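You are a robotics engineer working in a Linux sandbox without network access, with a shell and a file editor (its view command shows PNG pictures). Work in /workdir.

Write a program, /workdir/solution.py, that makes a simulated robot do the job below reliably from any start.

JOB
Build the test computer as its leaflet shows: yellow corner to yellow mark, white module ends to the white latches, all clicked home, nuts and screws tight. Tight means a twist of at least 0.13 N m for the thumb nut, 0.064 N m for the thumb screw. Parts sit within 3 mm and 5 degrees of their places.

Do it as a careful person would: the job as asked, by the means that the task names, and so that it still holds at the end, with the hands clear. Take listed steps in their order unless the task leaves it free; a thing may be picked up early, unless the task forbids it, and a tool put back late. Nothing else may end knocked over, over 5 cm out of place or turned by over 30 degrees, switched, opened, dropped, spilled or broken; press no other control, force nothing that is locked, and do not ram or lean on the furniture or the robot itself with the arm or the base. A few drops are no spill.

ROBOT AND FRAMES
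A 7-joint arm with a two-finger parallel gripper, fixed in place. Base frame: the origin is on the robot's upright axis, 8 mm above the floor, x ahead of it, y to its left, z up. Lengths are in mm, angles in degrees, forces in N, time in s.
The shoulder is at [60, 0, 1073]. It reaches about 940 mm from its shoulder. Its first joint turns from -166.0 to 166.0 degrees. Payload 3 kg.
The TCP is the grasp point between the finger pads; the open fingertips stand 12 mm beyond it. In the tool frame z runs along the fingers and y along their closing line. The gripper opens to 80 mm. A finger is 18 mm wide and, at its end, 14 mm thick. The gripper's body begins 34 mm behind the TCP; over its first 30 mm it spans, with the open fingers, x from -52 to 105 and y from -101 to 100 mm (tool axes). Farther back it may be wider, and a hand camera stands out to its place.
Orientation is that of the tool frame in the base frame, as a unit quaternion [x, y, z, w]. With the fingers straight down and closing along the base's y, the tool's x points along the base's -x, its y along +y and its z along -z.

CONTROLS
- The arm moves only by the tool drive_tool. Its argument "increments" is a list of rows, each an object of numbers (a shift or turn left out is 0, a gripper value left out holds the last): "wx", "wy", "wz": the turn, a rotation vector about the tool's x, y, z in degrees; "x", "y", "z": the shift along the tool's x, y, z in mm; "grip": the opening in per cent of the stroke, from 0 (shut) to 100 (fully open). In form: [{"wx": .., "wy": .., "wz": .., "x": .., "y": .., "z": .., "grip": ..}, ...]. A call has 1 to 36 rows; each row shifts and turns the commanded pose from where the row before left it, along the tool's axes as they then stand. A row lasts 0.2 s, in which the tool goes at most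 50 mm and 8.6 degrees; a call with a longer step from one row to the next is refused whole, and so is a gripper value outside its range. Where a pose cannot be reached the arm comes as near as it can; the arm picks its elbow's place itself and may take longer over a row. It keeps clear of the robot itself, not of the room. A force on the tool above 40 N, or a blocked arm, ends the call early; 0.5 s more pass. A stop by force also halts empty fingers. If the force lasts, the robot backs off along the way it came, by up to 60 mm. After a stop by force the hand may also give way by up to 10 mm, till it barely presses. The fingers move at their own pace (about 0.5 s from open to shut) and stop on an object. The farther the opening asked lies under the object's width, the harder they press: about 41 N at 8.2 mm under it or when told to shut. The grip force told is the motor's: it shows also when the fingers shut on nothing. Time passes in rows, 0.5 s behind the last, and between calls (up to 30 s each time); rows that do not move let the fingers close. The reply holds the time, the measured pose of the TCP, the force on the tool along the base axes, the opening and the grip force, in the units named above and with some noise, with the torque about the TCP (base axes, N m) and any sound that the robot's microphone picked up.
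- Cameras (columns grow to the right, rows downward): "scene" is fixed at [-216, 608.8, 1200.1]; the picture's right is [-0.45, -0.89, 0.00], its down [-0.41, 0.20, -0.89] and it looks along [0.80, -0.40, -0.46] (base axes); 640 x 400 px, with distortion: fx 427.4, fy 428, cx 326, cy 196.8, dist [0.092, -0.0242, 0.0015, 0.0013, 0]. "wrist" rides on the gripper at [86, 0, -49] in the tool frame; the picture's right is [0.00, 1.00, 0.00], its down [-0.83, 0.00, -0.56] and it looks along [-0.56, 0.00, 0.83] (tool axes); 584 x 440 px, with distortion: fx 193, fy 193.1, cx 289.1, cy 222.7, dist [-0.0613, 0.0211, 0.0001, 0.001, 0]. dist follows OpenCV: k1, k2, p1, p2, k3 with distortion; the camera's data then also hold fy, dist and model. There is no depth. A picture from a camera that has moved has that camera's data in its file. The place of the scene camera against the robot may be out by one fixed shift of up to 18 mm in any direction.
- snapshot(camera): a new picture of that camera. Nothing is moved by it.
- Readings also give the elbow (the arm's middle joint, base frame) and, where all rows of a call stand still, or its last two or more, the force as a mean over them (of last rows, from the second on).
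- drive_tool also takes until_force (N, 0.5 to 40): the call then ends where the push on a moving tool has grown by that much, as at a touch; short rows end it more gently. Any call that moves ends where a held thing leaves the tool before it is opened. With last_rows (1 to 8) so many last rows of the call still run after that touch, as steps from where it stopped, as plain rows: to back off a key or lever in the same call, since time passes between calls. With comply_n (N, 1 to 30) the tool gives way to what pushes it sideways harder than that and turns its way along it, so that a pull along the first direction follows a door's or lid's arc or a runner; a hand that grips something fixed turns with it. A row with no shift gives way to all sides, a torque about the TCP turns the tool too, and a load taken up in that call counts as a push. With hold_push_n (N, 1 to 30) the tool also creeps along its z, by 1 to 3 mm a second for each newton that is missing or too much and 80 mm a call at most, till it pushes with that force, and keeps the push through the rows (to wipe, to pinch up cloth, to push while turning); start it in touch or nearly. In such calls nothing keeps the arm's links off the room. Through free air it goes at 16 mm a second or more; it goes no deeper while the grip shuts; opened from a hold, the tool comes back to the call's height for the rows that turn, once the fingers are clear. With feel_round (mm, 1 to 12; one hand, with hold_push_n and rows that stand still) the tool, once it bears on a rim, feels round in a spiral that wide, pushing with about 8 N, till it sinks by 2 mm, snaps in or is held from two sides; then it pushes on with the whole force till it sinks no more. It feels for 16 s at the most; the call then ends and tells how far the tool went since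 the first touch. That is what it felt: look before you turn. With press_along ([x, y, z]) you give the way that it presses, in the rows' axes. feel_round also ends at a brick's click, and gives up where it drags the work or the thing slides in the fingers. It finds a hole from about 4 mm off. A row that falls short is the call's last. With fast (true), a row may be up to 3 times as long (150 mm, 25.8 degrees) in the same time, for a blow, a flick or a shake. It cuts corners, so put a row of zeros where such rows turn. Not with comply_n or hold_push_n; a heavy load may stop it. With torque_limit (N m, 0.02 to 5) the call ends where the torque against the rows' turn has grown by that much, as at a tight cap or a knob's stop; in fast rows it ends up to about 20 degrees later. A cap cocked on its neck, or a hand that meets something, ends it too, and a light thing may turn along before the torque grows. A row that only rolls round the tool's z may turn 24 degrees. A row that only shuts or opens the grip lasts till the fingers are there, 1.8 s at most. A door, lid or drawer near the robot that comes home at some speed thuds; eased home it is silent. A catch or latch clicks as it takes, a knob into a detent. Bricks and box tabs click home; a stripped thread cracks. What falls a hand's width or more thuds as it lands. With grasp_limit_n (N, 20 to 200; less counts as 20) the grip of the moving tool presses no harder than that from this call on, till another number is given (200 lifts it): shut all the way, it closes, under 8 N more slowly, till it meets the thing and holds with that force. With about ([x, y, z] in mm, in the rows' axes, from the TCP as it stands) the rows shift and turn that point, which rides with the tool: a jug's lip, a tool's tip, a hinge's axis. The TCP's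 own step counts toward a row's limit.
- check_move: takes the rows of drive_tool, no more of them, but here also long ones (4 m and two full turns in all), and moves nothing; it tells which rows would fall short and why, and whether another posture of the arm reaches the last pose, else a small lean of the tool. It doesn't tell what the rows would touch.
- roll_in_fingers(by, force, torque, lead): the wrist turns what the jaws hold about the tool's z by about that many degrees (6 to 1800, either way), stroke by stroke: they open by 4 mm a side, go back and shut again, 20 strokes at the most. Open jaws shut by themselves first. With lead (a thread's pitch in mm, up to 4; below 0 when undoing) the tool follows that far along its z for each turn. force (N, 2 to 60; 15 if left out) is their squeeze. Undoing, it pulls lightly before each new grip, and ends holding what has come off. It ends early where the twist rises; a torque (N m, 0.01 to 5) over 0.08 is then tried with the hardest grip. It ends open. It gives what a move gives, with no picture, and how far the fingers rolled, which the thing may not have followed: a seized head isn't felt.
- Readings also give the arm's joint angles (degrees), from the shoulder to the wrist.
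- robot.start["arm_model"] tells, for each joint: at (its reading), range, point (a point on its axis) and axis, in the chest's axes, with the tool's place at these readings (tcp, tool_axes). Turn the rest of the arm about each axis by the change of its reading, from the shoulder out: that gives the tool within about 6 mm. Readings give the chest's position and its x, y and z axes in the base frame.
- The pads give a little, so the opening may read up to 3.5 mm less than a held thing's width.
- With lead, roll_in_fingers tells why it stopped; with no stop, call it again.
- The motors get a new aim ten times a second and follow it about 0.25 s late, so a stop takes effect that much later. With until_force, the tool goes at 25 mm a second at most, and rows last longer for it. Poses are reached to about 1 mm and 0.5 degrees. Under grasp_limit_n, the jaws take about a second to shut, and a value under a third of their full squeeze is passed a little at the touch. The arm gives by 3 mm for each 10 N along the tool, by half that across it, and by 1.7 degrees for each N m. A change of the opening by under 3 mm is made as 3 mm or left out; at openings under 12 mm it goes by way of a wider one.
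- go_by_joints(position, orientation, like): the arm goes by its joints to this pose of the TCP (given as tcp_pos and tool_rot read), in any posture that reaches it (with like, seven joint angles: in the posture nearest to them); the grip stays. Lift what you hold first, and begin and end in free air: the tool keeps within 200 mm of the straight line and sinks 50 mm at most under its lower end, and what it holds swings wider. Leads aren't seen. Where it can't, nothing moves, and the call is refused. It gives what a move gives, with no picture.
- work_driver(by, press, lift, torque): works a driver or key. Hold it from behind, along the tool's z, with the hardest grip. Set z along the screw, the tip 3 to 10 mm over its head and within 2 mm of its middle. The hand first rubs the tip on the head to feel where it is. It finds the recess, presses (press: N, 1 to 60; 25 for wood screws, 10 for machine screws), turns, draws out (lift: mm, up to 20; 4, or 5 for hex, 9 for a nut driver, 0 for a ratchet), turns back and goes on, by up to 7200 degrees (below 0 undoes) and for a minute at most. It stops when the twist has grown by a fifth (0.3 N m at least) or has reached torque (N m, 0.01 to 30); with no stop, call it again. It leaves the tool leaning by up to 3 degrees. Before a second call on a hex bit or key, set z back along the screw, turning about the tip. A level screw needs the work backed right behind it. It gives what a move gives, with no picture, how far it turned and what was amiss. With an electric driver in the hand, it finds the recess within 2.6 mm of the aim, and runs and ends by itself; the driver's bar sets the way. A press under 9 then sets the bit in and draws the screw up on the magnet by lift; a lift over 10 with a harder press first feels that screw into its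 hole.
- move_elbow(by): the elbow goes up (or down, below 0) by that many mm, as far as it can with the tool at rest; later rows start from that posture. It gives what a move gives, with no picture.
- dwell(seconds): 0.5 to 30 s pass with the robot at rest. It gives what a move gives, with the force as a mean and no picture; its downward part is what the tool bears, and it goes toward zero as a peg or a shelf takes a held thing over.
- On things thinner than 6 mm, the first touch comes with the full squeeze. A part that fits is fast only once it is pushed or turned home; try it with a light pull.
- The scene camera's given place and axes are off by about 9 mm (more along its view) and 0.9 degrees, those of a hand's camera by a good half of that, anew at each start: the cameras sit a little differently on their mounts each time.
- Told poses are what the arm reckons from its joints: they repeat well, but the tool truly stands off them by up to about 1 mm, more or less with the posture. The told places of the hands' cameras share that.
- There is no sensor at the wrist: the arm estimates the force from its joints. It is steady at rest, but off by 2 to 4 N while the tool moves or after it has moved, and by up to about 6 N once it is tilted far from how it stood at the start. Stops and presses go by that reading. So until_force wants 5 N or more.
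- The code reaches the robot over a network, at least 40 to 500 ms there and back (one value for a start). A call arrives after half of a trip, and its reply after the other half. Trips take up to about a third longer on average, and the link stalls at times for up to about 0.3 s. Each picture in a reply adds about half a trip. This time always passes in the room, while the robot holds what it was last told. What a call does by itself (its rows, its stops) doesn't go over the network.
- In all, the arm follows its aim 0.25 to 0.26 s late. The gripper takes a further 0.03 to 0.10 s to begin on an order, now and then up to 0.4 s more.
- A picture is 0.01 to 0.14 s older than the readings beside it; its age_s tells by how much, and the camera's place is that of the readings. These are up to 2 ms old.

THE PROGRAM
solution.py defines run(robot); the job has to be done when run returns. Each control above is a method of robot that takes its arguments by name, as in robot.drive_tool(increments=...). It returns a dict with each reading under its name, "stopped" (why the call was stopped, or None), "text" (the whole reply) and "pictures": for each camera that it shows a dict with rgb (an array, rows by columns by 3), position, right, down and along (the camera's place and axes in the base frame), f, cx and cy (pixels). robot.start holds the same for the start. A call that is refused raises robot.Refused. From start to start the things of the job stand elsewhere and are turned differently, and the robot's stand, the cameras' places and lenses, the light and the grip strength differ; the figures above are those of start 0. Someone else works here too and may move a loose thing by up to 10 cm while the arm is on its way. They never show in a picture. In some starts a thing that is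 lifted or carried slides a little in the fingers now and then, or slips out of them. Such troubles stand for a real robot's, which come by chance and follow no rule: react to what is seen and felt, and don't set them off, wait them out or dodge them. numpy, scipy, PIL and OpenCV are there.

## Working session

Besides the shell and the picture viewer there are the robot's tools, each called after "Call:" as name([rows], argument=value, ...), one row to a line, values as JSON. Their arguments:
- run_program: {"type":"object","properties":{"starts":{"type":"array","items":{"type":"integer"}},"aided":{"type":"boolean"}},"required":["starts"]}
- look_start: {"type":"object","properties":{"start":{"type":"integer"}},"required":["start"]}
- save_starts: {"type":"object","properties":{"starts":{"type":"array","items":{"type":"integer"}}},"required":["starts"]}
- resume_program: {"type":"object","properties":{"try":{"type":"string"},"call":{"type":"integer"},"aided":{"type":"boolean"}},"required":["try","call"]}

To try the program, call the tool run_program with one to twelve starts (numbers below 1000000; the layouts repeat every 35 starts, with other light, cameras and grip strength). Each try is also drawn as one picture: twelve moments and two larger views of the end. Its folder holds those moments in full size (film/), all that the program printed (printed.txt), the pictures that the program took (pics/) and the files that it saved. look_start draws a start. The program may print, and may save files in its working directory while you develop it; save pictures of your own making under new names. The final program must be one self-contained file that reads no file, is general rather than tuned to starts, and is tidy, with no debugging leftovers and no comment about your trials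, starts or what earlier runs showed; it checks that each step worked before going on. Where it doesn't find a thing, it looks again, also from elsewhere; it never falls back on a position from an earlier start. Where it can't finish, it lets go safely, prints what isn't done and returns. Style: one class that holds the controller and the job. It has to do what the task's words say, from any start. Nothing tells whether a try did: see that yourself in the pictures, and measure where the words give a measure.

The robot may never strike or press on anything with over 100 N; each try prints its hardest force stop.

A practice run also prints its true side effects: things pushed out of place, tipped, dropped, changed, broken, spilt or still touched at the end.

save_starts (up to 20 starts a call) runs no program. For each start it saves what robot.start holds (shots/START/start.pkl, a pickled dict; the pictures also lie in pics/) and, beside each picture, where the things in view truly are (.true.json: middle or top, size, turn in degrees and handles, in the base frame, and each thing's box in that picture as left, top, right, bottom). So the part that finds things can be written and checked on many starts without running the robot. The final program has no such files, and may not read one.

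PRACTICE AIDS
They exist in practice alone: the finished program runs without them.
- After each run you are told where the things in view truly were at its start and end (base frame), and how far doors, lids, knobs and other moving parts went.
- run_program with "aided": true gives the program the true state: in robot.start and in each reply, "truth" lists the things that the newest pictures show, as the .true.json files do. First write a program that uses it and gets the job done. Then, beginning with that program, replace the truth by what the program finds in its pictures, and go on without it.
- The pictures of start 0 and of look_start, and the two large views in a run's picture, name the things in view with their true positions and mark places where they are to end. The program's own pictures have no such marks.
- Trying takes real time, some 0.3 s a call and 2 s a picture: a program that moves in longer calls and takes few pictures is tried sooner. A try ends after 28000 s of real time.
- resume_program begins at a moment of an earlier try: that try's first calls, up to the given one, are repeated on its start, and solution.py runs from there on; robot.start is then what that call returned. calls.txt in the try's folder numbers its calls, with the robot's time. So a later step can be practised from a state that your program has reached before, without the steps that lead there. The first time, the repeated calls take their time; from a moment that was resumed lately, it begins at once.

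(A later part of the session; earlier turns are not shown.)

```bash
cd /workdir && cat src/b_vision.py
```

```text
from a_geom import *  # DEV
# ---------------------------------------------------------------- colours

# Hue range in degrees and saturation range of each paint, after white balance.
HUES = {"teal": (152, 190, 0.30, 1.2), "green": (105, 152, 0.26, 1.2), "yellow": (36, 62, 0.42, 1.2),
        "red": (-9, 13, 0.48, 1.2), "orange": (17, 35, 0.66, 1.2), "copper": (9, 29, 0.40, 0.85),
        "blue": (208, 240, 0.35, 1.2), "pink": (-28, -3, 0.17, 0.56)}
PAINTS = list(HUES) + ["white", "black", "metal", "any"]
BEYOND = len(PAINTS)


def ramp(values, edge, width):
    return np.clip(0.5 + (values - edge) / width, 0, 1)


def balance(view, gains):
    """Prepares a view for fitting: gains map the bench's grey to about 0.55."""
    view.image = cv2.GaussianBlur(view.rgb.astype(np.float32), (0, 0), 0.6) * np.float32(gains)
    view.hsv = cv2.cvtColor(view.image + 0.02, cv2.COLOR_RGB2HSV)
    view.maps = {}
    return view


def likeness(view, paint):
    """For each pixel, from 0 to 1, how much it looks like the paint."""
    if paint not in view.maps:
        hue, strength, light = cv2.split(view.hsv)
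        if paint in HUES:
            low, high, weakest, strongest = HUES[paint]
            off = np.abs((hue - (low + high) / 2 + 180) % 360 - 180)
            like = (ramp(-off, (low - high) / 2, 8) * ramp(strength, weakest, 0.14)
                    * ramp(-strength, -strongest, 0.14) * ramp(light * strength, 0.04, 0.04))
        elif paint == "white":
            like = ramp(-strength, -0.3, 0.2) * ramp(light, 0.33, 0.25)
        elif paint == "black":
            like = ramp(-light, -0.42, 0.2) * ramp(-light * strength, -0.1, 0.08)
        elif paint == "metal":
            like = 0.4 + 0.6 * ramp(-strength, -0.3, 0.25)
        else:
            like = np.full_like(hue, 0.8)
        view.maps[paint] = like.astype(np.float32)
    return view.maps[paint]


# ---------------------------------------------------------------- shapes

def block(x, y, z, paint, edges=True):
    """A box from its ranges along the axes; a single number is a width about zero."""
    low, high = np.array([(-s / 2, s / 2) if np.isscalar(s) else sorted(s) for s in (x, y, z)], float).T
    return Record(low=low, high=high, paint=PAINTS.index(paint), round=False, edges=edges)


def rod(x, y, diameter, z, paint, edges=True):
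    """A cylinder along z."""
    solid = block(about(x, diameter), about(y, diameter), z, paint, edges)
    solid.round = True
    return solid


def about(middle, width):
    return middle - width / 2, middle + width / 2


def make_shape(solids, spacing=2.5):
    """Gathers solids into arrays, with sample points along their edges."""
    shape = Record(solids=solids, **{name: np.array([getattr(solid, name) for solid in solids])
                                     for name in ("low", "high", "paint", "round")})
    rows = []
    for index, solid in enumerate(solids):
        size = solid.high - solid.low
        counts = np.clip(size / spacing, 1, 24).astype(int)
        shares = [(np.arange(count) + 0.5) / count for count in counts]
        if solid.edges and solid.round:
            for angle in np.linspace(0, 2 * np.pi, max(8, 3 * counts[0]), endpoint=False):
                cos, sin = np.cos(angle), np.sin(angle)
                rows += [(index, 0.5 + cos / 2, 0.5 + sin / 2, end, -sin, cos, 0, 0) for end in (0, 1)]
            rows += [(index, 0.5, 0.5, share, 0, 0, 1, side)
                     for share in shares[2] for side in (-1, 1) if size[2] > 1.5]
        elif solid.edges:
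            for axis, first, second in itertools.product(np.flatnonzero(size > 1.5), (0, 1), (0, 1)):
                rows += [(index, *np.roll([share, first, second], axis), *np.eye(3)[axis], 0)
                         for share in shares[axis]]
    rows = np.array(rows).reshape(-1, 8)
    shape.owner, shape.share, shape.tangent, shape.flank = (
        rows[:, 0].astype(int), rows[:, 1:4], rows[:, 4:7], rows[:, 7])
    shape.middle = (shape.low.min(0) + shape.high.max(0)) / 2
    shape.size = shape.high.max(0) - shape.low.min(0)
    return shape


def cast(shape, eye, ways, grow=0.0):
    """Rays from one point in the shape's frame: distance, solid and face axis of their first hits."""
    low, high = shape.low - grow - eye, shape.high + grow - eye
    middle, radius = (low + high) / 2, norm(high - low) / 2
    ray, solid = np.nonzero(np.sum(middle ** 2, 1) - (ways @ middle.T) ** 2 < radius ** 2)
    way = ways[ray] + 1e-12
    ends = np.stack([low[solid] / way, high[solid] / way])
    enter, leave = ends.min(0), ends.max(0)
    curved = shape.round[solid]
    flat, centre = way[curved, :2], middle[solid[curved], :2]
    length2 = np.sum(flat ** 2, 1)
    nearest = np.sum(flat * centre, 1) / length2
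    gap = nearest ** 2 - (np.sum(centre ** 2, 1) - ((high - low)[solid[curved], 0] / 2) ** 2) / length2
    root = np.where(gap > 0, np.sqrt(np.abs(gap)), -1.0)
    enter[curved, :2], leave[curved, :2] = (nearest - root)[:, None], (nearest + root)[:, None]
    distance = enter.max(1)
    hits = np.flatnonzero((distance < leave.min(1)) & (distance > 0))
    hits = hits[np.argsort(-distance[hits], kind="stable")]
    first, which, face = np.full(len(ways), 1e6), np.full(len(ways), -1), np.full(len(ways), -1)
    first[ray[hits]], which[ray[hits]], face[ray[hits]] = distance[hits], solid[hits], enter[hits].argmax(1)
    return first, which, face


def in_sight(view, points, screens, border=4):
    """Which points lie in the picture with neither the hand nor one of the screens before them."""
    pixels = project(view, points)
    seen = np.all((pixels > border) & (pixels < np.array(view.rgb.shape[1::-1]) - 1 - border), axis=-1)
    for shape, frame, grow in list(view.screens) + list(screens):
        index = np.flatnonzero(seen)
        back = inverse(frame)
        eye = carry(back, view.eye[:3, 3])
        ways = carry(back, points[index]) - eye
        seen[index] = cast(shape, eye, unit(ways), grow)[0] > norm(ways) - 2.5 * grow - 0.5
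    return seen


# ---------------------------------------------------------------- fitting shapes to pictures

def edge_points(shape, eye):
    low, size = shape.low[shape.owner], (shape.high - shape.low)[shape.owner]
    points = low + size * shape.share
    toward = eye[:2] - points[:, :2]
    swing = np.arccos(np.minimum(size[:, 0] / 2 / np.maximum(norm(toward), 1e-6), 1))
    angle = np.arctan2(toward[:, 1], toward[:, 0]) + shape.flank * swing
    points[:, :2] += (np.abs(shape.flank) * size[:, 0] / 2)[:, None] * np.c_[np.cos(angle), np.sin(angle)]
    return points


def visible_edges(view, shape, frame, screens=()):
    """The edge points of a shape that the view should show, with the paints on their two sides."""
    eye = carry(inverse(frame), view.eye[:3, 3])
    points = edge_points(shape, eye)
    index = np.flatnonzero(cast(shape, eye, unit(points - eye), -0.02)[0] > norm(points - eye) - 0.3)
    index = index[in_sight(view, carry(frame, points[index]), screens)]
    points, tangent = points[index], shape.tangent[index]
    way = unit(points - eye)
    across = unit(np.cross(tangent, way))
    sides = [cast(shape, eye, unit(way + side * across * 0.9 / view.focal[0])) for side in (-1, 1)]
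    paints = np.array([np.where(side[1] < 0, BEYOND, shape.paint[side[1]]) for side in sides])
    crease = paints[0] == paints[1]
    keep = (~crease | (sides[0][2] != sides[1][2])) & (norm(np.cross(tangent, way)) > 0.2)
    pixels = project(view, carry(frame, points))
    along = unit(project(view, carry(frame, points + 0.1 * tangent)) - pixels)
    normal = np.c_[-along[:, 1], along[:, 0]]
    normal *= np.sign(np.sum(normal * (project(view, carry(frame, points + 0.1 * across)) - pixels), 1))[:, None]
    return Record(index=index[keep], points=points[keep], pixels=pixels[keep], normal=normal[keep],
                  paints=paints[:, keep], crease=crease[keep])


def match_edges(view, edges, reach):
    """Seeks each edge along its normal; adds how far off it lies, in pixels, and how well it shows."""
    steps = np.arange(-np.ceil(reach) - 2, np.ceil(reach) + 2.1, 0.5)
    lines = edges.pixels[:, None] + edges.normal[:, None] * steps[:, None]
    sideways = np.c_[edges.normal[:, 1], -edges.normal[:, 0]][:, None] * 0.7
    colours = (sample(view.image, lines + sideways) + sample(view.image, lines - sideways)) / 2
    change = colours[:, 4:-2] - colours[:, 2:-4]
    grey = change.mean(-1)
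    slope = np.sqrt(grey ** 2 + 1.5 * np.sum((change - grey[..., None]) ** 2, -1))
    fits = np.ones((2,) + slope.shape)
    for paint in np.unique(edges.paints[edges.paints < BEYOND]):
        for side, near in ((0, np.s_[:, :-6]), (1, np.s_[:, 6:])):
            rows = edges.paints[side] == paint
            fits[side, rows] = 0.12 + 0.88 * sample(likeness(view, PAINTS[paint]), lines[rows][near])
            rows = (edges.paints[side] == BEYOND) & (edges.paints[1 - side] == paint) & (paint < len(HUES))
            fits[side, rows] = 1 - 0.6 * sample(likeness(view, PAINTS[paint]), lines[rows][near])
    peak = (slope[:, 1:-1] >= slope[:, :-2]) & (slope[:, 1:-1] > slope[:, 2:])
    clear = np.maximum(slope - 0.006, 0)
    quality = (clear / (clear + 0.025) * fits[0] * fits[1])[:, 1:-1] * peak
    best = np.argmax(quality * np.exp(-0.5 * (steps[4:-4] / reach) ** 2), axis=1)
    row = np.arange(len(best))
    before, top, after = (slope[row, best + k] for k in range(3))
    edges.offset = steps[4:-4][best] + 0.25 * np.clip((after - before) / (2 * top - before - after + 1e-9), -1, 1)
    edges.quality = quality[row, best]
    return edges


def edge_rows(view, frame, edges):
    """How the edge offsets change with a small motion of the shape in its own frame."""
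    seen = inverse(view.eye) @ frame
    base = to_pixels(view, carry(seen, edges.points))
    slide = np.column_stack([np.sum((to_pixels(view, carry(seen, edges.points + 0.01 * axis)) - base)
                                    * edges.normal, 1) / 0.01 for axis in np.eye(3)])
    return np.hstack([slide, np.cross(edges.points, slide)])


def edge_weights(edges, misses, reach):
    scale = max(0.45, 0.35 * reach)
    return edges.quality * np.where(edges.crease, 0.4, 1.0) / (1 + (misses / scale) ** 2) ** 2


def spread(shift_mm, turn_degrees):
    """Standard deviations of a pose along and about three axes."""
    return np.r_[np.ones(3) * shift_mm, np.radians(np.ones(3) * turn_degrees)]


def fit_shape(views, shape, frame, doubt, anchor=None, reaches=(8, 5, 3, 2, 2), screens=(), expected=None):
    """Moves a shape till its edges lie on those of the views.

    doubt tells how far it may move from the expected pose, along and about the anchor's axes.
    Returns the pose and a score from 0 to 1.
    """
    expected = frame if expected is None else expected
    anchor = pose(None, carry(expected, shape.middle)) if anchor is None else anchor
    local = inverse(expected) @ anchor
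    lever = np.zeros((6, 6))
    lever[:3, :3] = lever[3:, 3:] = local[:3, :3]
    lever[:3, 3:] = np.cross(local[:3, 3], local[:3, :3].T).T
    score = 0.0
    for reach in reaches:
        found = [match_edges(view, visible_edges(view, shape, frame, screens), reach) for view in views]
        edges = Record(**{name: np.concatenate([getattr(each, name) for each in found])
                          for name in ("offset", "quality", "crease")})
        if len(edges.offset) < 8:
            return frame, 0.0
        rows = np.vstack([edge_rows(view, frame, each) for view, each in zip(views, found)]) @ lever
        gone, step = step_of(inverse(anchor) @ frame @ local), np.zeros(6)
        for width in (3, 1.5, 1, 1):
            weights = edge_weights(edges, edges.offset - rows @ step, reach * width)
            step = np.linalg.solve((rows.T * weights) @ rows + np.diag(doubt ** -2.0),
                                   (rows.T * weights) @ edges.offset - gone / doubt ** 2)
        frame = frame @ local @ nudge(step) @ inverse(local)
        close = edges.quality * np.exp(-0.5 * ((edges.offset - rows @ step) / 0.7) ** 2)
        score = np.average(close, weights=np.where(edges.crease, 0.2, 1.0))
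    return frame, score


def skin(shape, spacing):
    """Points on the outer faces of a shape, with their normals, paints and areas."""
    rows = []
    for solid in shape.solids:
        size, middle = solid.high - solid.low, (solid.high + solid.low) / 2
        counts = np.maximum(np.round(size / spacing), 1).astype(int)
        lines = [solid.low[k] + size[k] * (np.arange(counts[k]) + 0.5) / counts[k] for k in range(3)]
        for axis, side in itertools.product((2,) if solid.round else range(3), (-1, 1)):
            level = [middle[axis] + side * size[axis] / 2]
            area = np.prod(np.delete(size / counts, axis))
            rows += [(*point, *(side * np.eye(3)[axis]), solid.paint, area)
                     for point in itertools.product(*lines[:axis], level, *lines[axis + 1:])
                     if not solid.round or norm(point[:2] - middle[:2]) < size[0] / 2]
        around = max(6, 3 * counts[0]) if solid.round else 0
        for angle in np.linspace(0, 2 * np.pi, around, endpoint=False):
            out = np.array([np.cos(angle), np.sin(angle)])
            rows += [(*(middle[:2] + out * size[0] / 2), z, *out, 0, solid.paint,
                      np.pi * size[0] * size[2] / around / counts[2]) for z in lines[2]]
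    rows = np.array(rows)
    rows = rows[distance_to(shape, rows[:, :3] + 0.03 * rows[:, 3:6]) > 0.01]
    return Record(points=rows[:, :3], normals=rows[:, 3:6], paint=rows[:, 6].astype(int), area=rows[:, 7])


def distance_to(shape, points):
    """Signed distances of points, given in the shape's frame, from its surface."""
    half = (shape.high - shape.low) / 2
    off = np.abs(points[:, None] - (shape.high + shape.low) / 2)
    over = off - half
    over[:, shape.round, 0] = norm(off[:, shape.round, :2]) - half[shape.round, 0]
    over[:, shape.round, 1] = -1e3
    return (norm(np.maximum(over, 0)) + np.minimum(over.max(2), 0)).min(1)


DIRECTIONS = unit(np.array([way for way in itertools.product(range(-2, 3), repeat=3) if np.abs(way).max() == 2]))


def patches(shape):
    """A coarse skin, with the directions from which each of its points can be seen."""
    if not hasattr(shape, "patches"):
        sides = np.sort(shape.size)
        shape.patches = faces = skin(shape, np.sqrt(sides[2] * (sides[1] + sides[0]) / 130))
        large = faces.area > 0.08 * np.median(faces.area)
        for name, values in list(vars(faces).items()):
            setattr(faces, name, values[large])
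        eyes = shape.middle + DIRECTIONS * 8 * sides[2]
        faces.open = np.array([(faces.normals @ way < 0.05) | (
            cast(shape, eye, unit(faces.points - eye))[0] > norm(faces.points - eye) - 0.2)
            for way, eye in zip(DIRECTIONS, eyes)])
    return shape.patches


def evidence(view, paint):
    """For each pixel, from -1 to 1, whether it shows a part of that paint; 0 where the hand hides it."""
    if ("evidence", paint) not in view.maps:
        like = likeness(view, paint)
        if paint in ("metal", "white"):
            like = like * standing_out(view)
        view.maps["evidence", paint] = (2 * like - 1) * view.clear * (paint != "any")
    return view.maps["evidence", paint]


def standing_out(view):
    """For each pixel, from 0 to 1, how little it looks like the smooth grey of the bench."""
    if "standing out" not in view.maps:
        grey = np.log(view.image.mean(2) + 0.05)
        detail = np.abs(cv2.GaussianBlur(grey, (0, 0), 0.6) - cv2.GaussianBlur(grey, (0, 0), 2.0))
        view.maps["standing out"] = np.maximum.reduce([
            ramp(cv2.GaussianBlur(detail, (0, 0), 1.2), 0.035, 0.04),
            ramp(view.hsv[..., 2], 0.8, 0.15), ramp(view.hsv[..., 1], 0.22, 0.1)]).astype(np.float32)
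    return view.maps["standing out"]


def agreement(views, shape, frames):
    """For each of many poses, from -1 to 1, how well the views show the shape's paints there."""
    faces = patches(shape)
    points = np.einsum("kij,nj->kni", frames[:, :3, :3], faces.points, optimize=True) + frames[:, None, :3, 3]
    total, count = np.zeros(len(frames)), np.zeros(len(frames))
    for view in views:
        eyes = np.einsum("kji,kj->ki", frames[:, :3, :3], view.eye[:3, 3] - frames[:, :3, 3])
        ways = unit(eyes - shape.middle)
        shown = np.maximum(ways @ faces.normals.T, 0) * faces.area * faces.open[np.argmax(ways @ DIRECTIONS.T, 1)]
        pixels = project(view, points)
        for paint in np.unique(faces.paint):
            mine = faces.paint == paint
            total += np.sum(sample(evidence(view, PAINTS[paint]), pixels[:, mine]) * shown[:, mine], 1)
        count += np.sum(sample(view.clear, pixels) * shown, 1)
    return total, total / np.maximum(count, 1e-6)


def search_shape(views, shape, frames, doubt, rounds=9, keep=4):
    """Improves the best of many guessed poses by random steps; returns them with their agreement."""
    chance = np.random.default_rng(0)
    frames = np.array(frames)
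    totals = np.concatenate([agreement(views, shape, frames[k:k + 200])[0] for k in range(0, len(frames), 200)])
    leaders = []
    for frame in frames[np.argsort(-totals)[:150]]:
        if len(leaders) < keep and all(apart(frame, other)[1] > 35 or apart(frame, other)[0] > 40
                                       for other in leaders):
            leaders.append(frame)
    found = []
    for frame in leaders:
        for scale in np.geomspace(1, 0.12, rounds):
            steps = chance.normal(size=(48, 6)) * doubt * scale
            steps[0] = 0
            middle = pose(None, carry(frame, shape.middle))
            tried = np.array([middle @ nudge(step) @ inverse(middle) @ frame for step in steps])
            best = np.argsort(-agreement(views, shape, tried)[0])[:5]
            frame = middle @ nudge(np.average(steps[best], 0, (6, 4, 3, 2, 1))) @ inverse(middle) @ frame
        total, share = agreement(views, shape, frame[None])
        found.append(Record(frame=frame, total=total[0], share=share[0]))
    return sorted(found, key=lambda each: -each.total)
```

```bash
cd /workdir && cat src/c_models.py && cat dev/x0.py dev/m.py dev/u.py
```

```text
from b_vision import *  # DEV
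# ---------------------------------------------------------------- the kit

# The board's frame: origin in the middle of its top face, y toward the screw rail, z up.
BENCH = -21.6
SOCKET = (55.0, -5.0, 3.3)
STUDS = [(55.0, -57.0), (55.0, 47.0)]
STUD_TOP = 30.0
MODULE_SLOTS = [(x, -5.0, 3.0) for x in (-7.0, 117.0, -29.0, 139.0)]
CARD_SLOTS = {"sound card": (-138.0, 45.0, 3.0), "network card": (-98.0, 45.0, 3.0),
              "graphics card": (-58.0, 45.0, 3.0)}
SCREW_HOLES = [(x, 135.0) for x in (-138.0, -98.0, -58.0)]
RAIL_TOP = 70.5
PORT = (55.0, -100.0, 3.0)


def corners(middle, inner, leg, z):
    """Four black angles round a rectangle with the half widths inner."""
    solids = []
    for signs in itertools.product((-1, 1), repeat=2):
        near, far, end = (np.array(middle[:2]) + np.multiply(signs, np.add(inner, k)) for k in (0, 2.4, -leg))
        solids += [block((near[0], far[0]), (end[1], far[1]), z, "black"),
                   block((end[0], far[0]), (near[1], far[1]), z, "black")]
    return solids


def board_shape():
    solids = [block(330, (-132, 150), (BENCH, -10.6), "black"), block(305, 244, (-1.6, 0), "teal"),
              block(about(SOCKET[0], 44), about(SOCKET[1], 44), (0, 0.7), "white"),
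              block(about(SOCKET[0], 30), about(SOCKET[1], 30), (3.1, SOCKET[2]), "yellow"),
              block(about(PORT[0], 15.6), about(PORT[1], 7.8), (0, 14.4), "metal"),
              block((88, 140), (-116, -106), (0, 11.8), "white"), rod(-62, -62, 20, (0, 3.4), "metal"),
              block((-128, -88), (-92, -52), (0, 9), "metal"), block((5, 102), (79, 86), (0, 8), "any", False),
              block((-160, -36), (126, 144), (58.5, RAIL_TOP), "black")]
    solids += corners(SOCKET, (19.3, 19.3), 7, (0.7, 5.6))
    solids += [block(about(x, 8), (126, 144), (-10.6, 58.5), "black") for x in (-156, -40)]
    solids += [rod(x, y, 4.2, (RAIL_TOP, RAIL_TOP + 0.05), "any") for x, y in SCREW_HOLES]
    solids += [block(x, (98, 122), (0, top), "metal") for x, top in (
        ((0, 16), 27.7), ((22, 40), 29.6), ((48, 78), 12.8), ((86, 102), 27.7), ((110, 140), 15.8))]
    for name, (x, y, _) in CARD_SLOTS.items():
        solids.append(block(about(x, 8.3), about(y, 94.6), (0, 10.1), "red" if name == "graphics card" else "white"))
    for x, y, _ in MODULE_SLOTS:
        solids += [block(about(x, 8.3), about(y, 143.6), (0, 10.1), "black"),
                   block(about(x, 6.6), (-81.9, -76.8), (0, 13), "white")]
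    for x, y in STUDS:
        solids += [rod(x, y, 9, (0, 11.3), "metal"), rod(x, y, 4.8, (11.3, STUD_TOP - 1), "metal")]
    return make_shape(solids, 4)


def card_shape(paint, end, top, *extras):
    """Origin in the middle of the gold edge, y toward the bracket, z up."""
    return make_shape([block(1.6, (end, 77.6), (7, top), paint), block(1.7, 84, (0, 7), "yellow"),
                       block(18, (77.6, 79), (9, 69), "metal"), block(18, (79, 99.5), (67.6, 69), "metal"),
                       rod(0, 90, 5, (69, 69.05), "any"), block((-8, -0.8), (61, 77.6), (23, 41), "metal"), *extras])


def sink_shape():
    solids = [block(78, 56, (5.5, 36), "metal"), block(21.5, 124, (4, 6.4), "metal"),
              block(36, 36, (0, 5.5), "metal", False)]
    solids += [rod(0, y, 6, (6.4, 6.45), "black") for y in (-52, 52)]
    return make_shape(solids + corners((0, 0), (30.4, 25.4), 7, (36, 41)))


SHAPES = {
    "board": board_shape(),
    "processor": make_shape([block(37.5, 37.5, (0, 1.4), "green"), block(32.2, 32.2, (1.4, 4.3), "white")] + [
        block((-18.8, -18.8 + side), (-18.8, -8.8 - side), (1.3, 4.4), "yellow", False) for side in (2, 5, 8)], 2),
    "heat sink": sink_shape(),
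    "thumb nut": make_shape([rod(0, 0, 11.8, (0, 16.2), "metal"), rod(0, 0, 17.5, (16.2, 30), "yellow")], 1.5),
    "cooler fan": make_shape([block(60, 50, (0, 15), "black"), rod(0, 0, 44, (15, 15.2), "copper")]),
    "memory module": make_shape([block(6, (-52.5, 66.3), (7, 38), "blue"), block(6, (-66.3, -52.5), (7, 15), "blue"),
                                 block(6.3, (-66.4, -52.5), (15, 38), "white"), block(1.4, 133, (0, 7), "any", False)]),
    "sound card": card_shape("yellow", -57, 59),
    "network card": card_shape("green", -47, 52),
    "graphics card": card_shape("red", -68, 62.3, block((-12.7, -0.8), (-60, 52.5), (13.5, 56), "red")),
    "thumb screw": make_shape([rod(0, 0, 3.2, (0, 7.3), "metal"), rod(0, 0, 6, (7.3, 13.5), "metal"),
                               rod(0, 0, 13.2, (13.5, 25), "metal")], 1.2),
    "boot stick": make_shape([block(17.5, 8.6, (12, 44.6), "orange"), block(12, 4.5, (0, 12), "metal")], 2),
    "processor stand": make_shape([block(44, 44, (0, 3.3), "pink"), block(22, 22, (3.3, 13), "pink")]),
    "stick stand": make_shape([block(40, 30, (0, 14.5), "pink")]),
    "module tray": make_shape([block(104.5, 144.5, (0, 13), "pink")], 4),
    "card rack": make_shape([block(135, 96, (0, 13), "pink")], 4),
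    "screw stand": make_shape([block(120, 28, (0, 10), "pink")] + [
        rod(x, 0, 4.2, (10, 10.05), "any") for x in (-40, 0, 40)]),
    "parcel": make_shape([block(150, 110, (0, 70), "black")], 6),
    "leaflet": make_shape([block(420, 3, (0, 297), "white")], 15),
}


# ---------------------------------------------------------------- the robot's build

def hand_shape(opening, cache={}):
    """Fingers, body, camera and wrist as boxes in the tool frame."""
    half = round(opening) / 2
    if half not in cache:
        solids = [block(width, (side * (half + inner), side * (half + outer)), z, "any", False)
                  for side in (-1, 1) for width, inner, outer, z in (
                      (18, 0, 15, (4, 12)), (19, 0, 18, (-6, 4)), (20, 3, 22, (-15, -6)), (21, 3, 26.5, (-34, -15)))]
        solids += [block(x, y, z, "any", False) for x, y, z in (
            (40, 202, (-52, -34)), (52, 204, (-75, -52)), (64, 208, (-126, -75)), ((-53, -20), 36, (-86, -42)),
            ((20, 80), 12, (-92, -56)), ((70, 106), 28, (-72, -34)), ((-85, -10), (-85, -10), (-150, -103)))]
        cache[half] = make_shape(solids + [rod(0, 0, 96, (-262, -100), "any", False)])
    return cache[half]


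UPPER_ARM, FOREARM, ELBOW_OFFSET, WRIST_OFFSET, HAND_LENGTH = 316.0, 384.0, 82.5, 88.0, 207.0


def tool_at(model, chest, joints):
    """The tool's pose at these joint angles."""
    frame = chest
    for point, axis, then, now in zip(model["point"], model["axis"], model["at"], joints):
        frame = frame @ shift(*point) @ turn(unit(np.array(axis)), now - then) @ inverse(shift(*point))
    return frame @ pose(Rotation.from_matrix(np.transpose(model["tool_axes"])).as_matrix(), model["tcp"])


def postures(tool, shoulder, limits):
    """The arm's postures for a tool pose, over a range of angles of its last joint."""
    last = np.radians(np.tile(np.arange(limits[6, 0] + 2, limits[6, 1], 3.0), 2))[:, None]
    branch = np.repeat([[1], [-1]], len(last) // 2, axis=0)
    x, y, z = tool[:3, :3].T
    outward, axis6 = np.sin(last) * y - np.cos(last) * x, np.sin(last) * x + np.cos(last) * y
    wrist = tool[:3, 3] - shoulder - HAND_LENGTH * z - WRIST_OFFSET * outward
    a, b = 2 * (UPPER_ARM * FOREARM - ELBOW_OFFSET ** 2), 2 * ELBOW_OFFSET * (UPPER_ARM + FOREARM)
    stretch = (norm(wrist) ** 2 - UPPER_ARM ** 2 - FOREARM ** 2 - 2 * ELBOW_OFFSET ** 2) / np.hypot(a, b)
    bend = (np.arctan2(b, a) + np.arccos(np.clip(stretch, -1, 1)))[:, None]
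    along = UPPER_ARM * np.cos(bend) + ELBOW_OFFSET * np.sin(bend) + FOREARM
    across = ELBOW_OFFSET * (np.cos(bend) - 1) - UPPER_ARM * np.sin(bend)
    flat = wrist - axis6 * np.sum(wrist * axis6, 1, keepdims=True)
    cosine = along / norm(flat)[:, None]
    axis5 = cosine * unit(flat) + branch * np.sqrt(np.maximum(1 - cosine ** 2, 0)) * np.cross(axis6, unit(flat))
    inward = (wrist - along * axis5) / across
    axis4, axis3 = np.cross(axis5, inward), np.cos(bend) * axis5 - np.sin(bend) * inward

    def angle(first, second, axis):
        return np.arctan2(np.sum(np.cross(first, second) * axis, 1), np.sum(first * second, 1))

    axis2 = unit(np.cross(Z, axis3))
    axis2 *= np.where(np.sum(axis2 * axis4, 1) < 0, -1, 1)[:, None]
    joints = np.degrees(np.column_stack([
        np.arctan2(-axis2[:, 0], axis2[:, 1]), angle(Z, axis3, axis2), angle(axis2, axis4, axis3), bend,
        angle(axis4, axis6, axis5), (angle(axis5, z, axis6) + 1.5) % (2 * np.pi) - 1.5, last]))
    slack = np.minimum(joints - limits[:, 0], limits[:, 1] - joints).min(1)
    real = (np.abs(stretch) < 1) & (np.abs(cosine[:, 0]) < 1) & (slack > 0)
    swivel = np.degrees(angle(unit(np.cross(Z, wrist)), axis4, unit(wrist)))
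    elbow = UPPER_ARM * axis3 + ELBOW_OFFSET * np.cross(axis4, axis3)
    return Record(joints=joints[real], slack=slack[real], swivel=swivel[real],
                  wrist=wrist[real] + shoulder, elbow=elbow[real] + shoulder)


import numpy as np, time, pickle, os, sys
from scipy.spatial.transform import Rotation as Rot

class X:
    def __init__(s, robot):
        s.r = robot; s.last = robot.start; s.shots = []
    def pose(s):
        return np.array(s.last['tcp_pos'], float), Rot.from_quat(s.last['tool_rot']).as_matrix()
    def drive(s, rows, **kw):
        t=time.time()
        s.last = s.r.drive_tool(increments=rows, **kw)
        s.dt=time.time()-t
        return s.last
    def rows(s, p, R, step=40, ang=8, grip=None):
        p0, R0 = s.pose()
        w = Rot.from_matrix(R0.T @ R).as_rotvec()
        n = int(max(1, np.ceil(np.linalg.norm(p - p0) / step), np.ceil(np.degrees(np.linalg.norm(w)) / ang)))
        out = []
        for i in range(n):
            Ri = R0 @ Rot.from_rotvec(w * i / n).as_matrix()
            d = Ri.T @ (p - p0) / n; a = np.degrees(w) / n
            row = dict(x=d[0], y=d[1], z=d[2], wx=a[0], wy=a[1], wz=a[2])
            if grip is not None: row['grip'] = grip
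            out.append({k: float(v) for k, v in row.items()})
        return out
    def go(s, p, R, step=40, ang=8, grip=None, **kw):
        p=np.array(p,float)
        rows = s.rows(p, R, step, ang, grip)
        for i in range(0, len(rows), 36):
            s.drive(rows[i:i + 36], **kw)
            if s.last['stopped']: break
        p1, R1 = s.pose()
        print('go', np.round(p, 1), 'err', np.round(p1 - p, 2), round(np.degrees(Rot.from_matrix(R1.T @ R).magnitude()), 2), s.last['stopped'], 't', s.last['t'], 'F', s.last['force'], 'real', round(s.dt,2), list(s.last.get('pictures',{})))
    def snap(s, tag, cam='wrist'):
        t=time.time()
        r = s.r.snapshot(camera=cam)
        s.shots.append((tag, r))
        print('snap',tag,round(time.time()-t,2))
        return r
    def look(s, cam_pos, target, up=(0,0,1)):
        a = np.array(target, float) - cam_pos; a /= np.linalg.norm(a)
        r = np.cross(a, up); r /= np.linalg.norm(r); d = np.cross(a, r)
        C = np.array([r, d, a]).T
        Ct = np.array([[0, 1, 0], [-0.8269, 0, -0.5623], [-0.5623, 0, 0.8269]]).T
        R = Rot.from_matrix(C @ Ct.T).as_matrix()
        return np.array(cam_pos) - R @ np.array([86, 0, -49.]), R
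    def save(s):
        pickle.dump(s.shots, open('shots.pkl', 'wb'))
def down(yaw):
    return Rot.from_euler('z', yaw, degrees=True).as_matrix() @ np.diag([-1., 1, -1])
import sys; sys.path[:0]=['/workdir/dev','/workdir/src']
from u import *
from b_vision import *
MOUNT=pose(Rotation.from_matrix(np.array([[0,1,0],[-0.827,0,-0.5622],[-0.5622,0,0.827]]).T).as_matrix(),(86.8,-0.43,-49.5))
def handshape(op):
    h=op/2
    return make_shape([block(20,(s*h,s*(h+16)),(-8,13),'any') for s in(-1,1)]+[block(22,(s*(h+3),s*(h+28)),(-36,-8),'any') for s in(-1,1)]+[block(44,210,(-90,-34),'any')])
def prep(v,op=80):
    im=v.rgb[:300].reshape(-1,3).astype(float); s=np.ptp(im,axis=1)/(im.max(1)+1)
    v.screens=[(handshape(op),v.told@inverse(MOUNT),1.0)]
    return v
def draw(v,shape,F,scale=3,pad=12,box=None,gain=1.0):
    e=visible_edges(v,shape,F)
    if len(e.pixels)==0: return np.zeros((10,10,3),np.uint8)
    lo=e.pixels.min(0)-pad; hi=e.pixels.max(0)+pad
    if box is not None:
        c=project(v,carry(F,box[0])); lo=c-box[1]; hi=c+box[1]
    if scale>20: scale=scale/max(hi-lo)
    im=zoom(v.rgb,*((lo+hi)/2),*(hi-lo),scale); im=(255*(im/255.)**(1/gain)).astype(np.uint8)
    for p,n,c in zip(e.pixels,e.normal,e.crease):
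        q=(p-lo)*scale; t=np.array([n[1],-n[0]])*1.5
        cv2.line(im,tuple(np.int32((q-t)*16)),tuple(np.int32((q+t)*16)),(0,255,255) if c else (255,0,255),1,cv2.LINE_AA,4)
    return im
def fit_params(build,P,sets,free,reaches=(6,4,3,2,2,1.5),doubt=None,spacing=1.5,show=True):
    """sets: list of [views, frame]; frames are refined in place"""
    P=dict(P); P0=dict(P); n=len(free)
    doubt=spread(10,(0.01,0.01,5)) if doubt is None else doubt
    F0=[s[1].copy() for s in sets]
    for reach in reaches:
        sh=make_shape(build(Record(**P)),spacing); alt=[]
        for k in free:
            so=build(Record(**{**P,k:P[k]+0.01})); a=Record(**vars(sh)); a.low=np.array([s.low for s in so]); a.high=np.array([s.high for s in so]); alt.append(a)
        rows=[];E=[]
        for j,(views,F) in enumerate(sets):
            for v in views:
                e=match_edges(v,visible_edges(v,sh,F),reach)
                if len(e.index)==0: continue
                r=edge_rows(v,F,e); eye=carry(inverse(F),v.eye[:3,3])
                J=np.zeros((len(r),n+6*len(sets))); J[:,n+6*j:n+6*j+6]=r
                for i,a in enumerate(alt): J[:,i]=np.sum((edge_points(a,eye)[e.index]-e.points)/0.01*r[:,:3],1)
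                rows.append(J);E.append(e)
        rows=np.vstack(rows); e=Record(**{k:np.concatenate([getattr(x,k) for x in E]) for k in('offset','quality','crease')})
        d=np.r_[np.ones(n)*2,np.tile(doubt,len(sets))]; gone=np.r_[[P[k]-P0[k] for k in free],np.concatenate([step_of(inverse(a)@s[1]) for a,s in zip(F0,sets)])]
        st=np.zeros(len(d))
        for w_ in(3,1.5,1,1):
            w=edge_weights(e,e.offset-rows@st,reach*w_); H=(rows.T*w)@rows+np.diag(d**-2.)
            st=np.linalg.solve(H,(rows.T*w)@e.offset-gone/d**2)
        for i,k in enumerate(free): P[k]+=st[i]
        for j,s in enumerate(sets): s[1]=s[1]@nudge(st[n+6*j:n+6*j+6])
    sd=np.sqrt(np.diag(np.linalg.inv(H)))
    if show: print(', '.join('%s=%.2f%s'%(k,P[k],'?' if sd[i]>0.5 else '') for i,k in enumerate(free)))
    return P
def fmt(F):
    return '%s ypr %s'%(np.round(F[:3,3],2),np.round(Rotation.from_matrix(F[:3,:3]).as_euler('ZYX',degrees=True),2))
def loadv(name,grey):
    V,E,F=pickle.load(open('/workdir/dev/%s.pkl'%name,'rb'))
    for v in V.values(): balance(prep(v),0.55/np.array(grey,float))
    return V,E,F
import pickle, cv2, numpy as np
np.set_printoptions(suppress=True,precision=3,linewidth=170)
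def sheet(ims, cols, path='/workdir/v/a.png', labels=None):
    h=max(i.shape[0] for i in ims); w=max(i.shape[1] for i in ims)
    rows=(len(ims)+cols-1)//cols
    out=np.zeros((rows*h,cols*w,3),np.uint8)
    for k,i in enumerate(ims):
        if i.ndim==2: i=np.dstack([i]*3)
        y,x=k//cols*h,k%cols*w
        out[y:y+i.shape[0],x:x+i.shape[1]]=i
        if labels: cv2.putText(out,str(labels[k]),(x+3,y+13),0,0.45,(255,255,0),1,cv2.LINE_AA)
    cv2.imwrite(path,out[:,:,::-1])
def zoom(im,cx,cy,w,h,s):
    M=np.array([[s,0,-(cx-w/2)*s],[0,s,-(cy-h/2)*s]],float)
    return cv2.warpAffine(im,M,(int(w*s),int(h*s)),flags=cv2.INTER_CUBIC)
def grid_ortho(v,F,xr,yr,res,step=10,gain=1.0,lines=True):
    from a_geom import project,carry
    xs=np.arange(xr[0],xr[1],res); ys=np.arange(yr[1],yr[0],-res)
    P=np.stack(list(np.meshgrid(xs,ys))+[np.zeros((len(ys),len(xs)))],-1)
    o=cv2.remap(v.rgb,project(v,carry(F,P)).astype(np.float32),None,cv2.INTER_CUBIC)
    o=(255*(o/255.)**(1/gain)).astype(np.uint8); g=o.copy()
    for x in np.arange(np.ceil(xr[0]/step)*step,xr[1],step):
        c=int(round((x-xr[0])/res)); cv2.line(g,(c,0),(c,o.shape[0] if lines else 8),(255,255,0),1)
    for y in np.arange(np.ceil(yr[0]/step)*step,yr[1],step):
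        c=int(round((yr[1]-y)/res)); cv2.line(g,(0,c),(o.shape[1] if lines else 8,c),(255,255,0),1)
    o=cv2.addWeighted(o,0.72,g,0.28,0)
    for x in np.arange(np.ceil(xr[0]/step)*step,xr[1],step):
        cv2.putText(o,'%d'%x,(int((x-xr[0])/res)-8,o.shape[0]-4),0,0.33,(255,255,0),1,cv2.LINE_AA)
    for y in np.arange(np.ceil(yr[0]/step)*step,yr[1],step):
        cv2.putText(o,'%d'%y,(1,int((yr[1]-y)/res)+3),0,0.33,(255,255,0),1,cv2.LINE_AA)
    return o
```

View /workdir/start0/pics/000_scene.png

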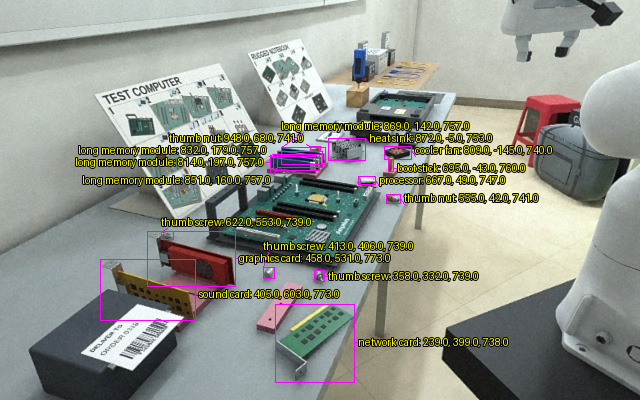

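View /workdir/start0/pics/000_wrist.png

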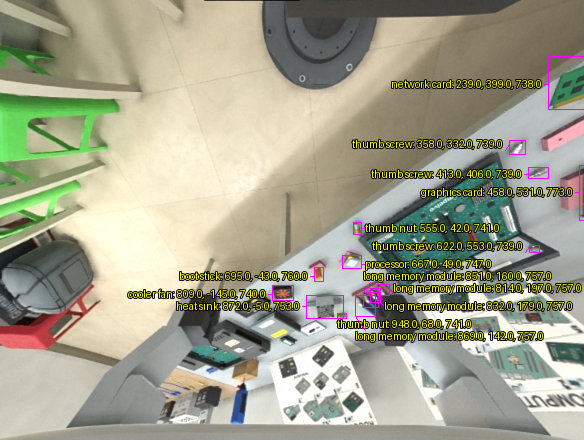

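```bash
cd /workdir && cat solution.py && cat dev/ba.py && ls runs runs/* shots/0 shots/0/pics v | head -150
```

```text
import numpy as np, time, pickle, os, sys
from scipy.spatial.transform import Rotation as Rot

class X:
    def __init__(s, robot):
        s.r = robot; s.last = robot.start; s.shots = []
    def pose(s):
        return np.array(s.last['tcp_pos'], float), Rot.from_quat(s.last['tool_rot']).as_matrix()
    def drive(s, rows, **kw):
        t=time.time()
        s.last = s.r.drive_tool(increments=rows, **kw)
        s.dt=time.time()-t
        return s.last
    def rows(s, p, R, step=40, ang=8, grip=None):
        p0, R0 = s.pose()
        w = Rot.from_matrix(R0.T @ R).as_rotvec()
        n = int(max(1, np.ceil(np.linalg.norm(p - p0) / step), np.ceil(np.degrees(np.linalg.norm(w)) / ang)))
        out = []
        for i in range(n):
            Ri = R0 @ Rot.from_rotvec(w * i / n).as_matrix()
            d = Ri.T @ (p - p0) / n; a = np.degrees(w) / n
            row = dict(x=d[0], y=d[1], z=d[2], wx=a[0], wy=a[1], wz=a[2])
            if grip is not None: row['grip'] = grip
            out.append({k: float(v) for k, v in row.items()})
        return out
    def go(s, p, R, step=40, ang=8, grip=None, **kw):
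        p=np.array(p,float)
        rows = s.rows(p, R, step, ang, grip)
        for i in range(0, len(rows), 36):
            s.drive(rows[i:i + 36], **kw)
            if s.last['stopped']: break
        p1, R1 = s.pose()
        print('go', np.round(p, 1), 'err', np.round(p1 - p, 2), round(np.degrees(Rot.from_matrix(R1.T @ R).magnitude()), 2), s.last['stopped'], 't', s.last['t'], 'F', s.last['force'], 'real', round(s.dt,2), list(s.last.get('pictures',{})))
    def snap(s, tag, cam='wrist'):
        t=time.time()
        r = s.r.snapshot(camera=cam)
        s.shots.append((tag, r))
        print('snap',tag,round(time.time()-t,2))
        return r
    def look(s, cam_pos, target, up=(0,0,1)):
        a = np.array(target, float) - cam_pos; a /= np.linalg.norm(a)
        r = np.cross(a, up); r /= np.linalg.norm(r); d = np.cross(a, r)
        C = np.array([r, d, a]).T
        Ct = np.array([[0, 1, 0], [-0.8269, 0, -0.5623], [-0.5623, 0, 0.8269]]).T
        R = Rot.from_matrix(C @ Ct.T).as_matrix()
        return np.array(cam_pos) - R @ np.array([86, 0, -49.]), R
    def save(s):
        pickle.dump(s.shots, open('shots.pkl', 'wb'))
def down(yaw):
    return Rot.from_euler('z', yaw, degrees=True).as_matrix() @ np.diag([-1., 1, -1])
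def run(robot):
    x = X(robot)
    rng=np.random.default_rng(0)
    cmd=np.array(robot.start['tcp_pos'],float); R=down(0)
    def path(pts):
        nonlocal cmd
        rows=[]
        for p in pts:
            d=R.T@(p-cmd); rows.append(dict(x=float(d[0]),y=float(d[1]),z=float(d[2]))); cmd=np.array(p)
        x.drive(rows)
    def err(goal):
        p,Q=x.pose(); return np.r_[p-goal,np.degrees(Rot.from_matrix(Q@R.T).as_rotvec())]
    np.set_printoptions(precision=2,suppress=True)
    path(np.linspace(cmd,[280,450,900],10)[1:])
    for mode in ('plain','hold','slow','dither','dither2','down'):
        E=[];F=[]
        for k in range(6):
            g=np.array([280,450,900])+rng.uniform(-30,30,3)
            pts=list(np.linspace(cmd,g,4)[1:])
            if mode=='hold': pts+=[g]*3
            if mode=='slow':
                d=(cmd-g)/np.linalg.norm(cmd-g); pts=pts[:-1]+[g+d*a for a in (5,2.5,1.2,.5,0)]
            if mode=='dither': pts+=[g+np.array([np.cos(i*2.2),np.sin(i*2.2),np.cos(i*np.pi)*.7])*2.5*(1-i/10) for i in range(11)]
            if mode=='dither2': pts+=[g+np.array([np.cos(i*1.3),np.sin(i*1.3),np.cos(i*1.9)*.7])*1.5*(1-i/16) for i in range(17)]
            if mode=='down': pts=[p+[0,0,15] for p in pts]+[g+[0,0,a] for a in (12,9,6,4,2,1,0)]
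            path(pts); E.append(err(g)); F.append(x.last['force'])
        print(mode,'mean',np.mean(E,0),'sd',np.std(E,0),'F',np.mean(F,0),np.std(F,0))
    g=cmd.copy()
    for ax in range(3):
        for k in range(10):
            path([cmd+np.eye(3)[ax]*0.4*(1 if k<6 else -1)]); print(ax,cmd-g,err(g),x.last['force'])
    for k in range(3):
        x.last=robot.dwell(seconds=2); print(err(g))
    for k in range(3):
        path([cmd]*10); print(err(g))
import sys; sys.path[:0]=['/workdir/dev','/workdir/src']
from u import *
from a_geom import *
from scipy.optimize import least_squares
def ortho(v, F, xr, yr, res, img=None, cubic=False):
    xs=np.arange(xr[0],xr[1],res); ys=np.arange(yr[1],yr[0],-res)
    P=np.stack(list(np.meshgrid(xs,ys))+[np.zeros((len(ys),len(xs)))],-1)
    px=project(v,carry(F,P)).astype(np.float32)
    return cv2.remap(v.rgb if img is None else img,px,None,cv2.INTER_CUBIC if cubic else cv2.INTER_LINEAR)
def teal(rgb):
    f=cv2.GaussianBlur(rgb,(0,0),1).astype(float)+5
    return (f[...,1]>1.35*f[...,0])&(f[...,2]>1.2*f[...,0])&(f[...,1]>0.95*f[...,2])
def ba(views, B, sp=0.3, sr=0.04, verbose=True):
    n=len(views); x=np.zeros(7+6*n); res=0.6
    def setp(x):
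        E=nudge(x[:6])
        for i,v in enumerate(views): v.eye=v.told@E@nudge(x[7+6*i:13+6*i])
        return B@shift(0,0,x[6])
    for it in range(6):
        F=setp(x); O=[];M=[]
        for v in views:
            o=ortho(v,F,(-170,170),(-150,150),res,cubic=True); g=o.astype(np.float32).mean(2)
            m=cv2.blur(teal(o).astype(np.float32),(21,21))>(0.85 if it>1 else 0.4)
            s=(4,2,1.3,1.2,1.2,1.2)[it]
            g=np.log(cv2.GaussianBlur(g,(0,0),s)+10); g=g-cv2.GaussianBlur(g,(0,0),s*3)
            g=g/np.sqrt(cv2.GaussianBlur(g*g,(0,0),s*6)+1e-4)
            O.append(np.clip(128+35*g,0,255).astype(np.uint8)); M.append(m)
        ref=int(np.argmax([m.sum() for m in M]))
        p=cv2.goodFeaturesToTrack(O[ref],400,0.05,10,mask=M[ref].astype(np.uint8),blockSize=7)
        PX=[];OK=[]
        for v,o,m in zip(views,O,M):
            kw=dict(winSize=(41,41) if it<2 else (17,17),maxLevel=(3,1,0,0,0,0)[it])
            q,st,_=cv2.calcOpticalFlowPyrLK(O[ref],o,p,None,**kw); b,st2,er=cv2.calcOpticalFlowPyrLK(o,O[ref],q,None,**kw)
            q=q[:,0]; ok=(st[:,0]>0)&(st2[:,0]>0)&(norm(b-p)[:,0]<0.5)&(sample(m.astype(np.float32),q)>0.9)&(er[:,0]<16)
            W=carry(F,np.c_[-170+q[:,0]*res,150-q[:,1]*res,0*q[:,0]])
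            PX.append(unit(carry(inverse(v.eye),W))); OK.append(ok)
        PX=np.array(PX);OK=np.array(OK)
        def f(x):
            F=setp(x); z=F[2,3]
            eyes=np.array([v.eye for v in views])
            d=np.einsum('vij,vnj->vni',eyes[:,:3,:3],PX); t=(z-eyes[:,2,3])[:,None]/d[...,2]
            P=eyes[:,None,:3,3]+d*t[...,None]
            w=OK*(d[...,2]/t)**2+1e-12
            m=(P*w[...,None]).sum(0)/w.sum(0)[:,None]
            r=(P-m); r=r-d*(r*d).sum(-1,keepdims=True); r=r*(193/t)[...,None]
            pv=x[7:].reshape(n,6)
            return np.r_[r[OK].ravel()/0.15, (pv/np.r_[[sp]*3,[np.radians(sr)]*3]).ravel()*(1 if it>2 else 30), x[:6]/[9,9,9,.02,.02,.02]]
        s=least_squares(f,x,loss='soft_l1',f_scale=(5,2,1,1,1,1)[it],x_scale='jac',max_nfev=15); x=s.x
        if verbose: print(it,OK.sum(1),'E',x[:3],np.degrees(x[3:6]),'z',B[2,3]+x[6],'med px',np.median(np.abs(s.fun[:OK.sum()*3]))*0.15)
    if verbose: print(x[7:].reshape(n,6)*[1,1,1,57.3,57.3,57.3])
    return nudge(x[:6]), setp(x)
def load(run):
    return {t:make_view(r['pictures']['wrist']) for t,r in pickle.load(open(f'/workdir/runs/{run}/shots.pkl','rb')) if 'wrist' in r['pictures']}
if __name__=='__main__':
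    V=load('005_start2'); vs=[v for t,v in V.items() if t[:3] in('cal','top')]
    E,F=ba(vs,shift(461,284,760)@turn(Z,-47))
    pickle.dump((V,E,F),open('/workdir/dev/s2.pkl','wb'))
    V=load('006_start4'); vs=[v for t,v in V.items() if t[:3] in('cal','a')]
    E,F=ba(vs,shift(270,480,757)@turn(Z,-8))
    for t,v in V.items():
        if t[:3] not in('cal','a'): v.eye=v.told@E
    pickle.dump((V,E,F),open('/workdir/dev/s4.pkl','wb'))
    sheet([ortho(v,F,(-200,200),(-170,170),1) for v in vs],4)
runs:
003_start2
004_start2
005_start2
006_start4
007_start4
008_start4

runs/003_start2:
pics

runs/004_start2:
calls.txt
film
film.png
pics
printed.txt
shots.pkl
solution.py

runs/005_start2:
calls.txt
film
film.png
pics
printed.txt
shots.pkl
solution.py

runs/006_start4:
calls.txt
film
film.png
pics
printed.txt
shots.pkl
solution.py

runs/007_start4:
calls.txt
film
film.png
pics
printed.txt
shots.pkl
solution.py

runs/008_start4:
calls.txt
film
film.png
pics
printed.txt
solution.py

shots/0:
pics
start.pkl

shots/0/pics:
000_scene.json
000_scene.png
000_scene.true.json
000_wrist.json
000_wrist.png
000_wrist.true.json

v:
a.png
b.png
c.png
sc0.png
sc12.png
sc18.png
sc24.png
sc30.png
sc6.png
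```

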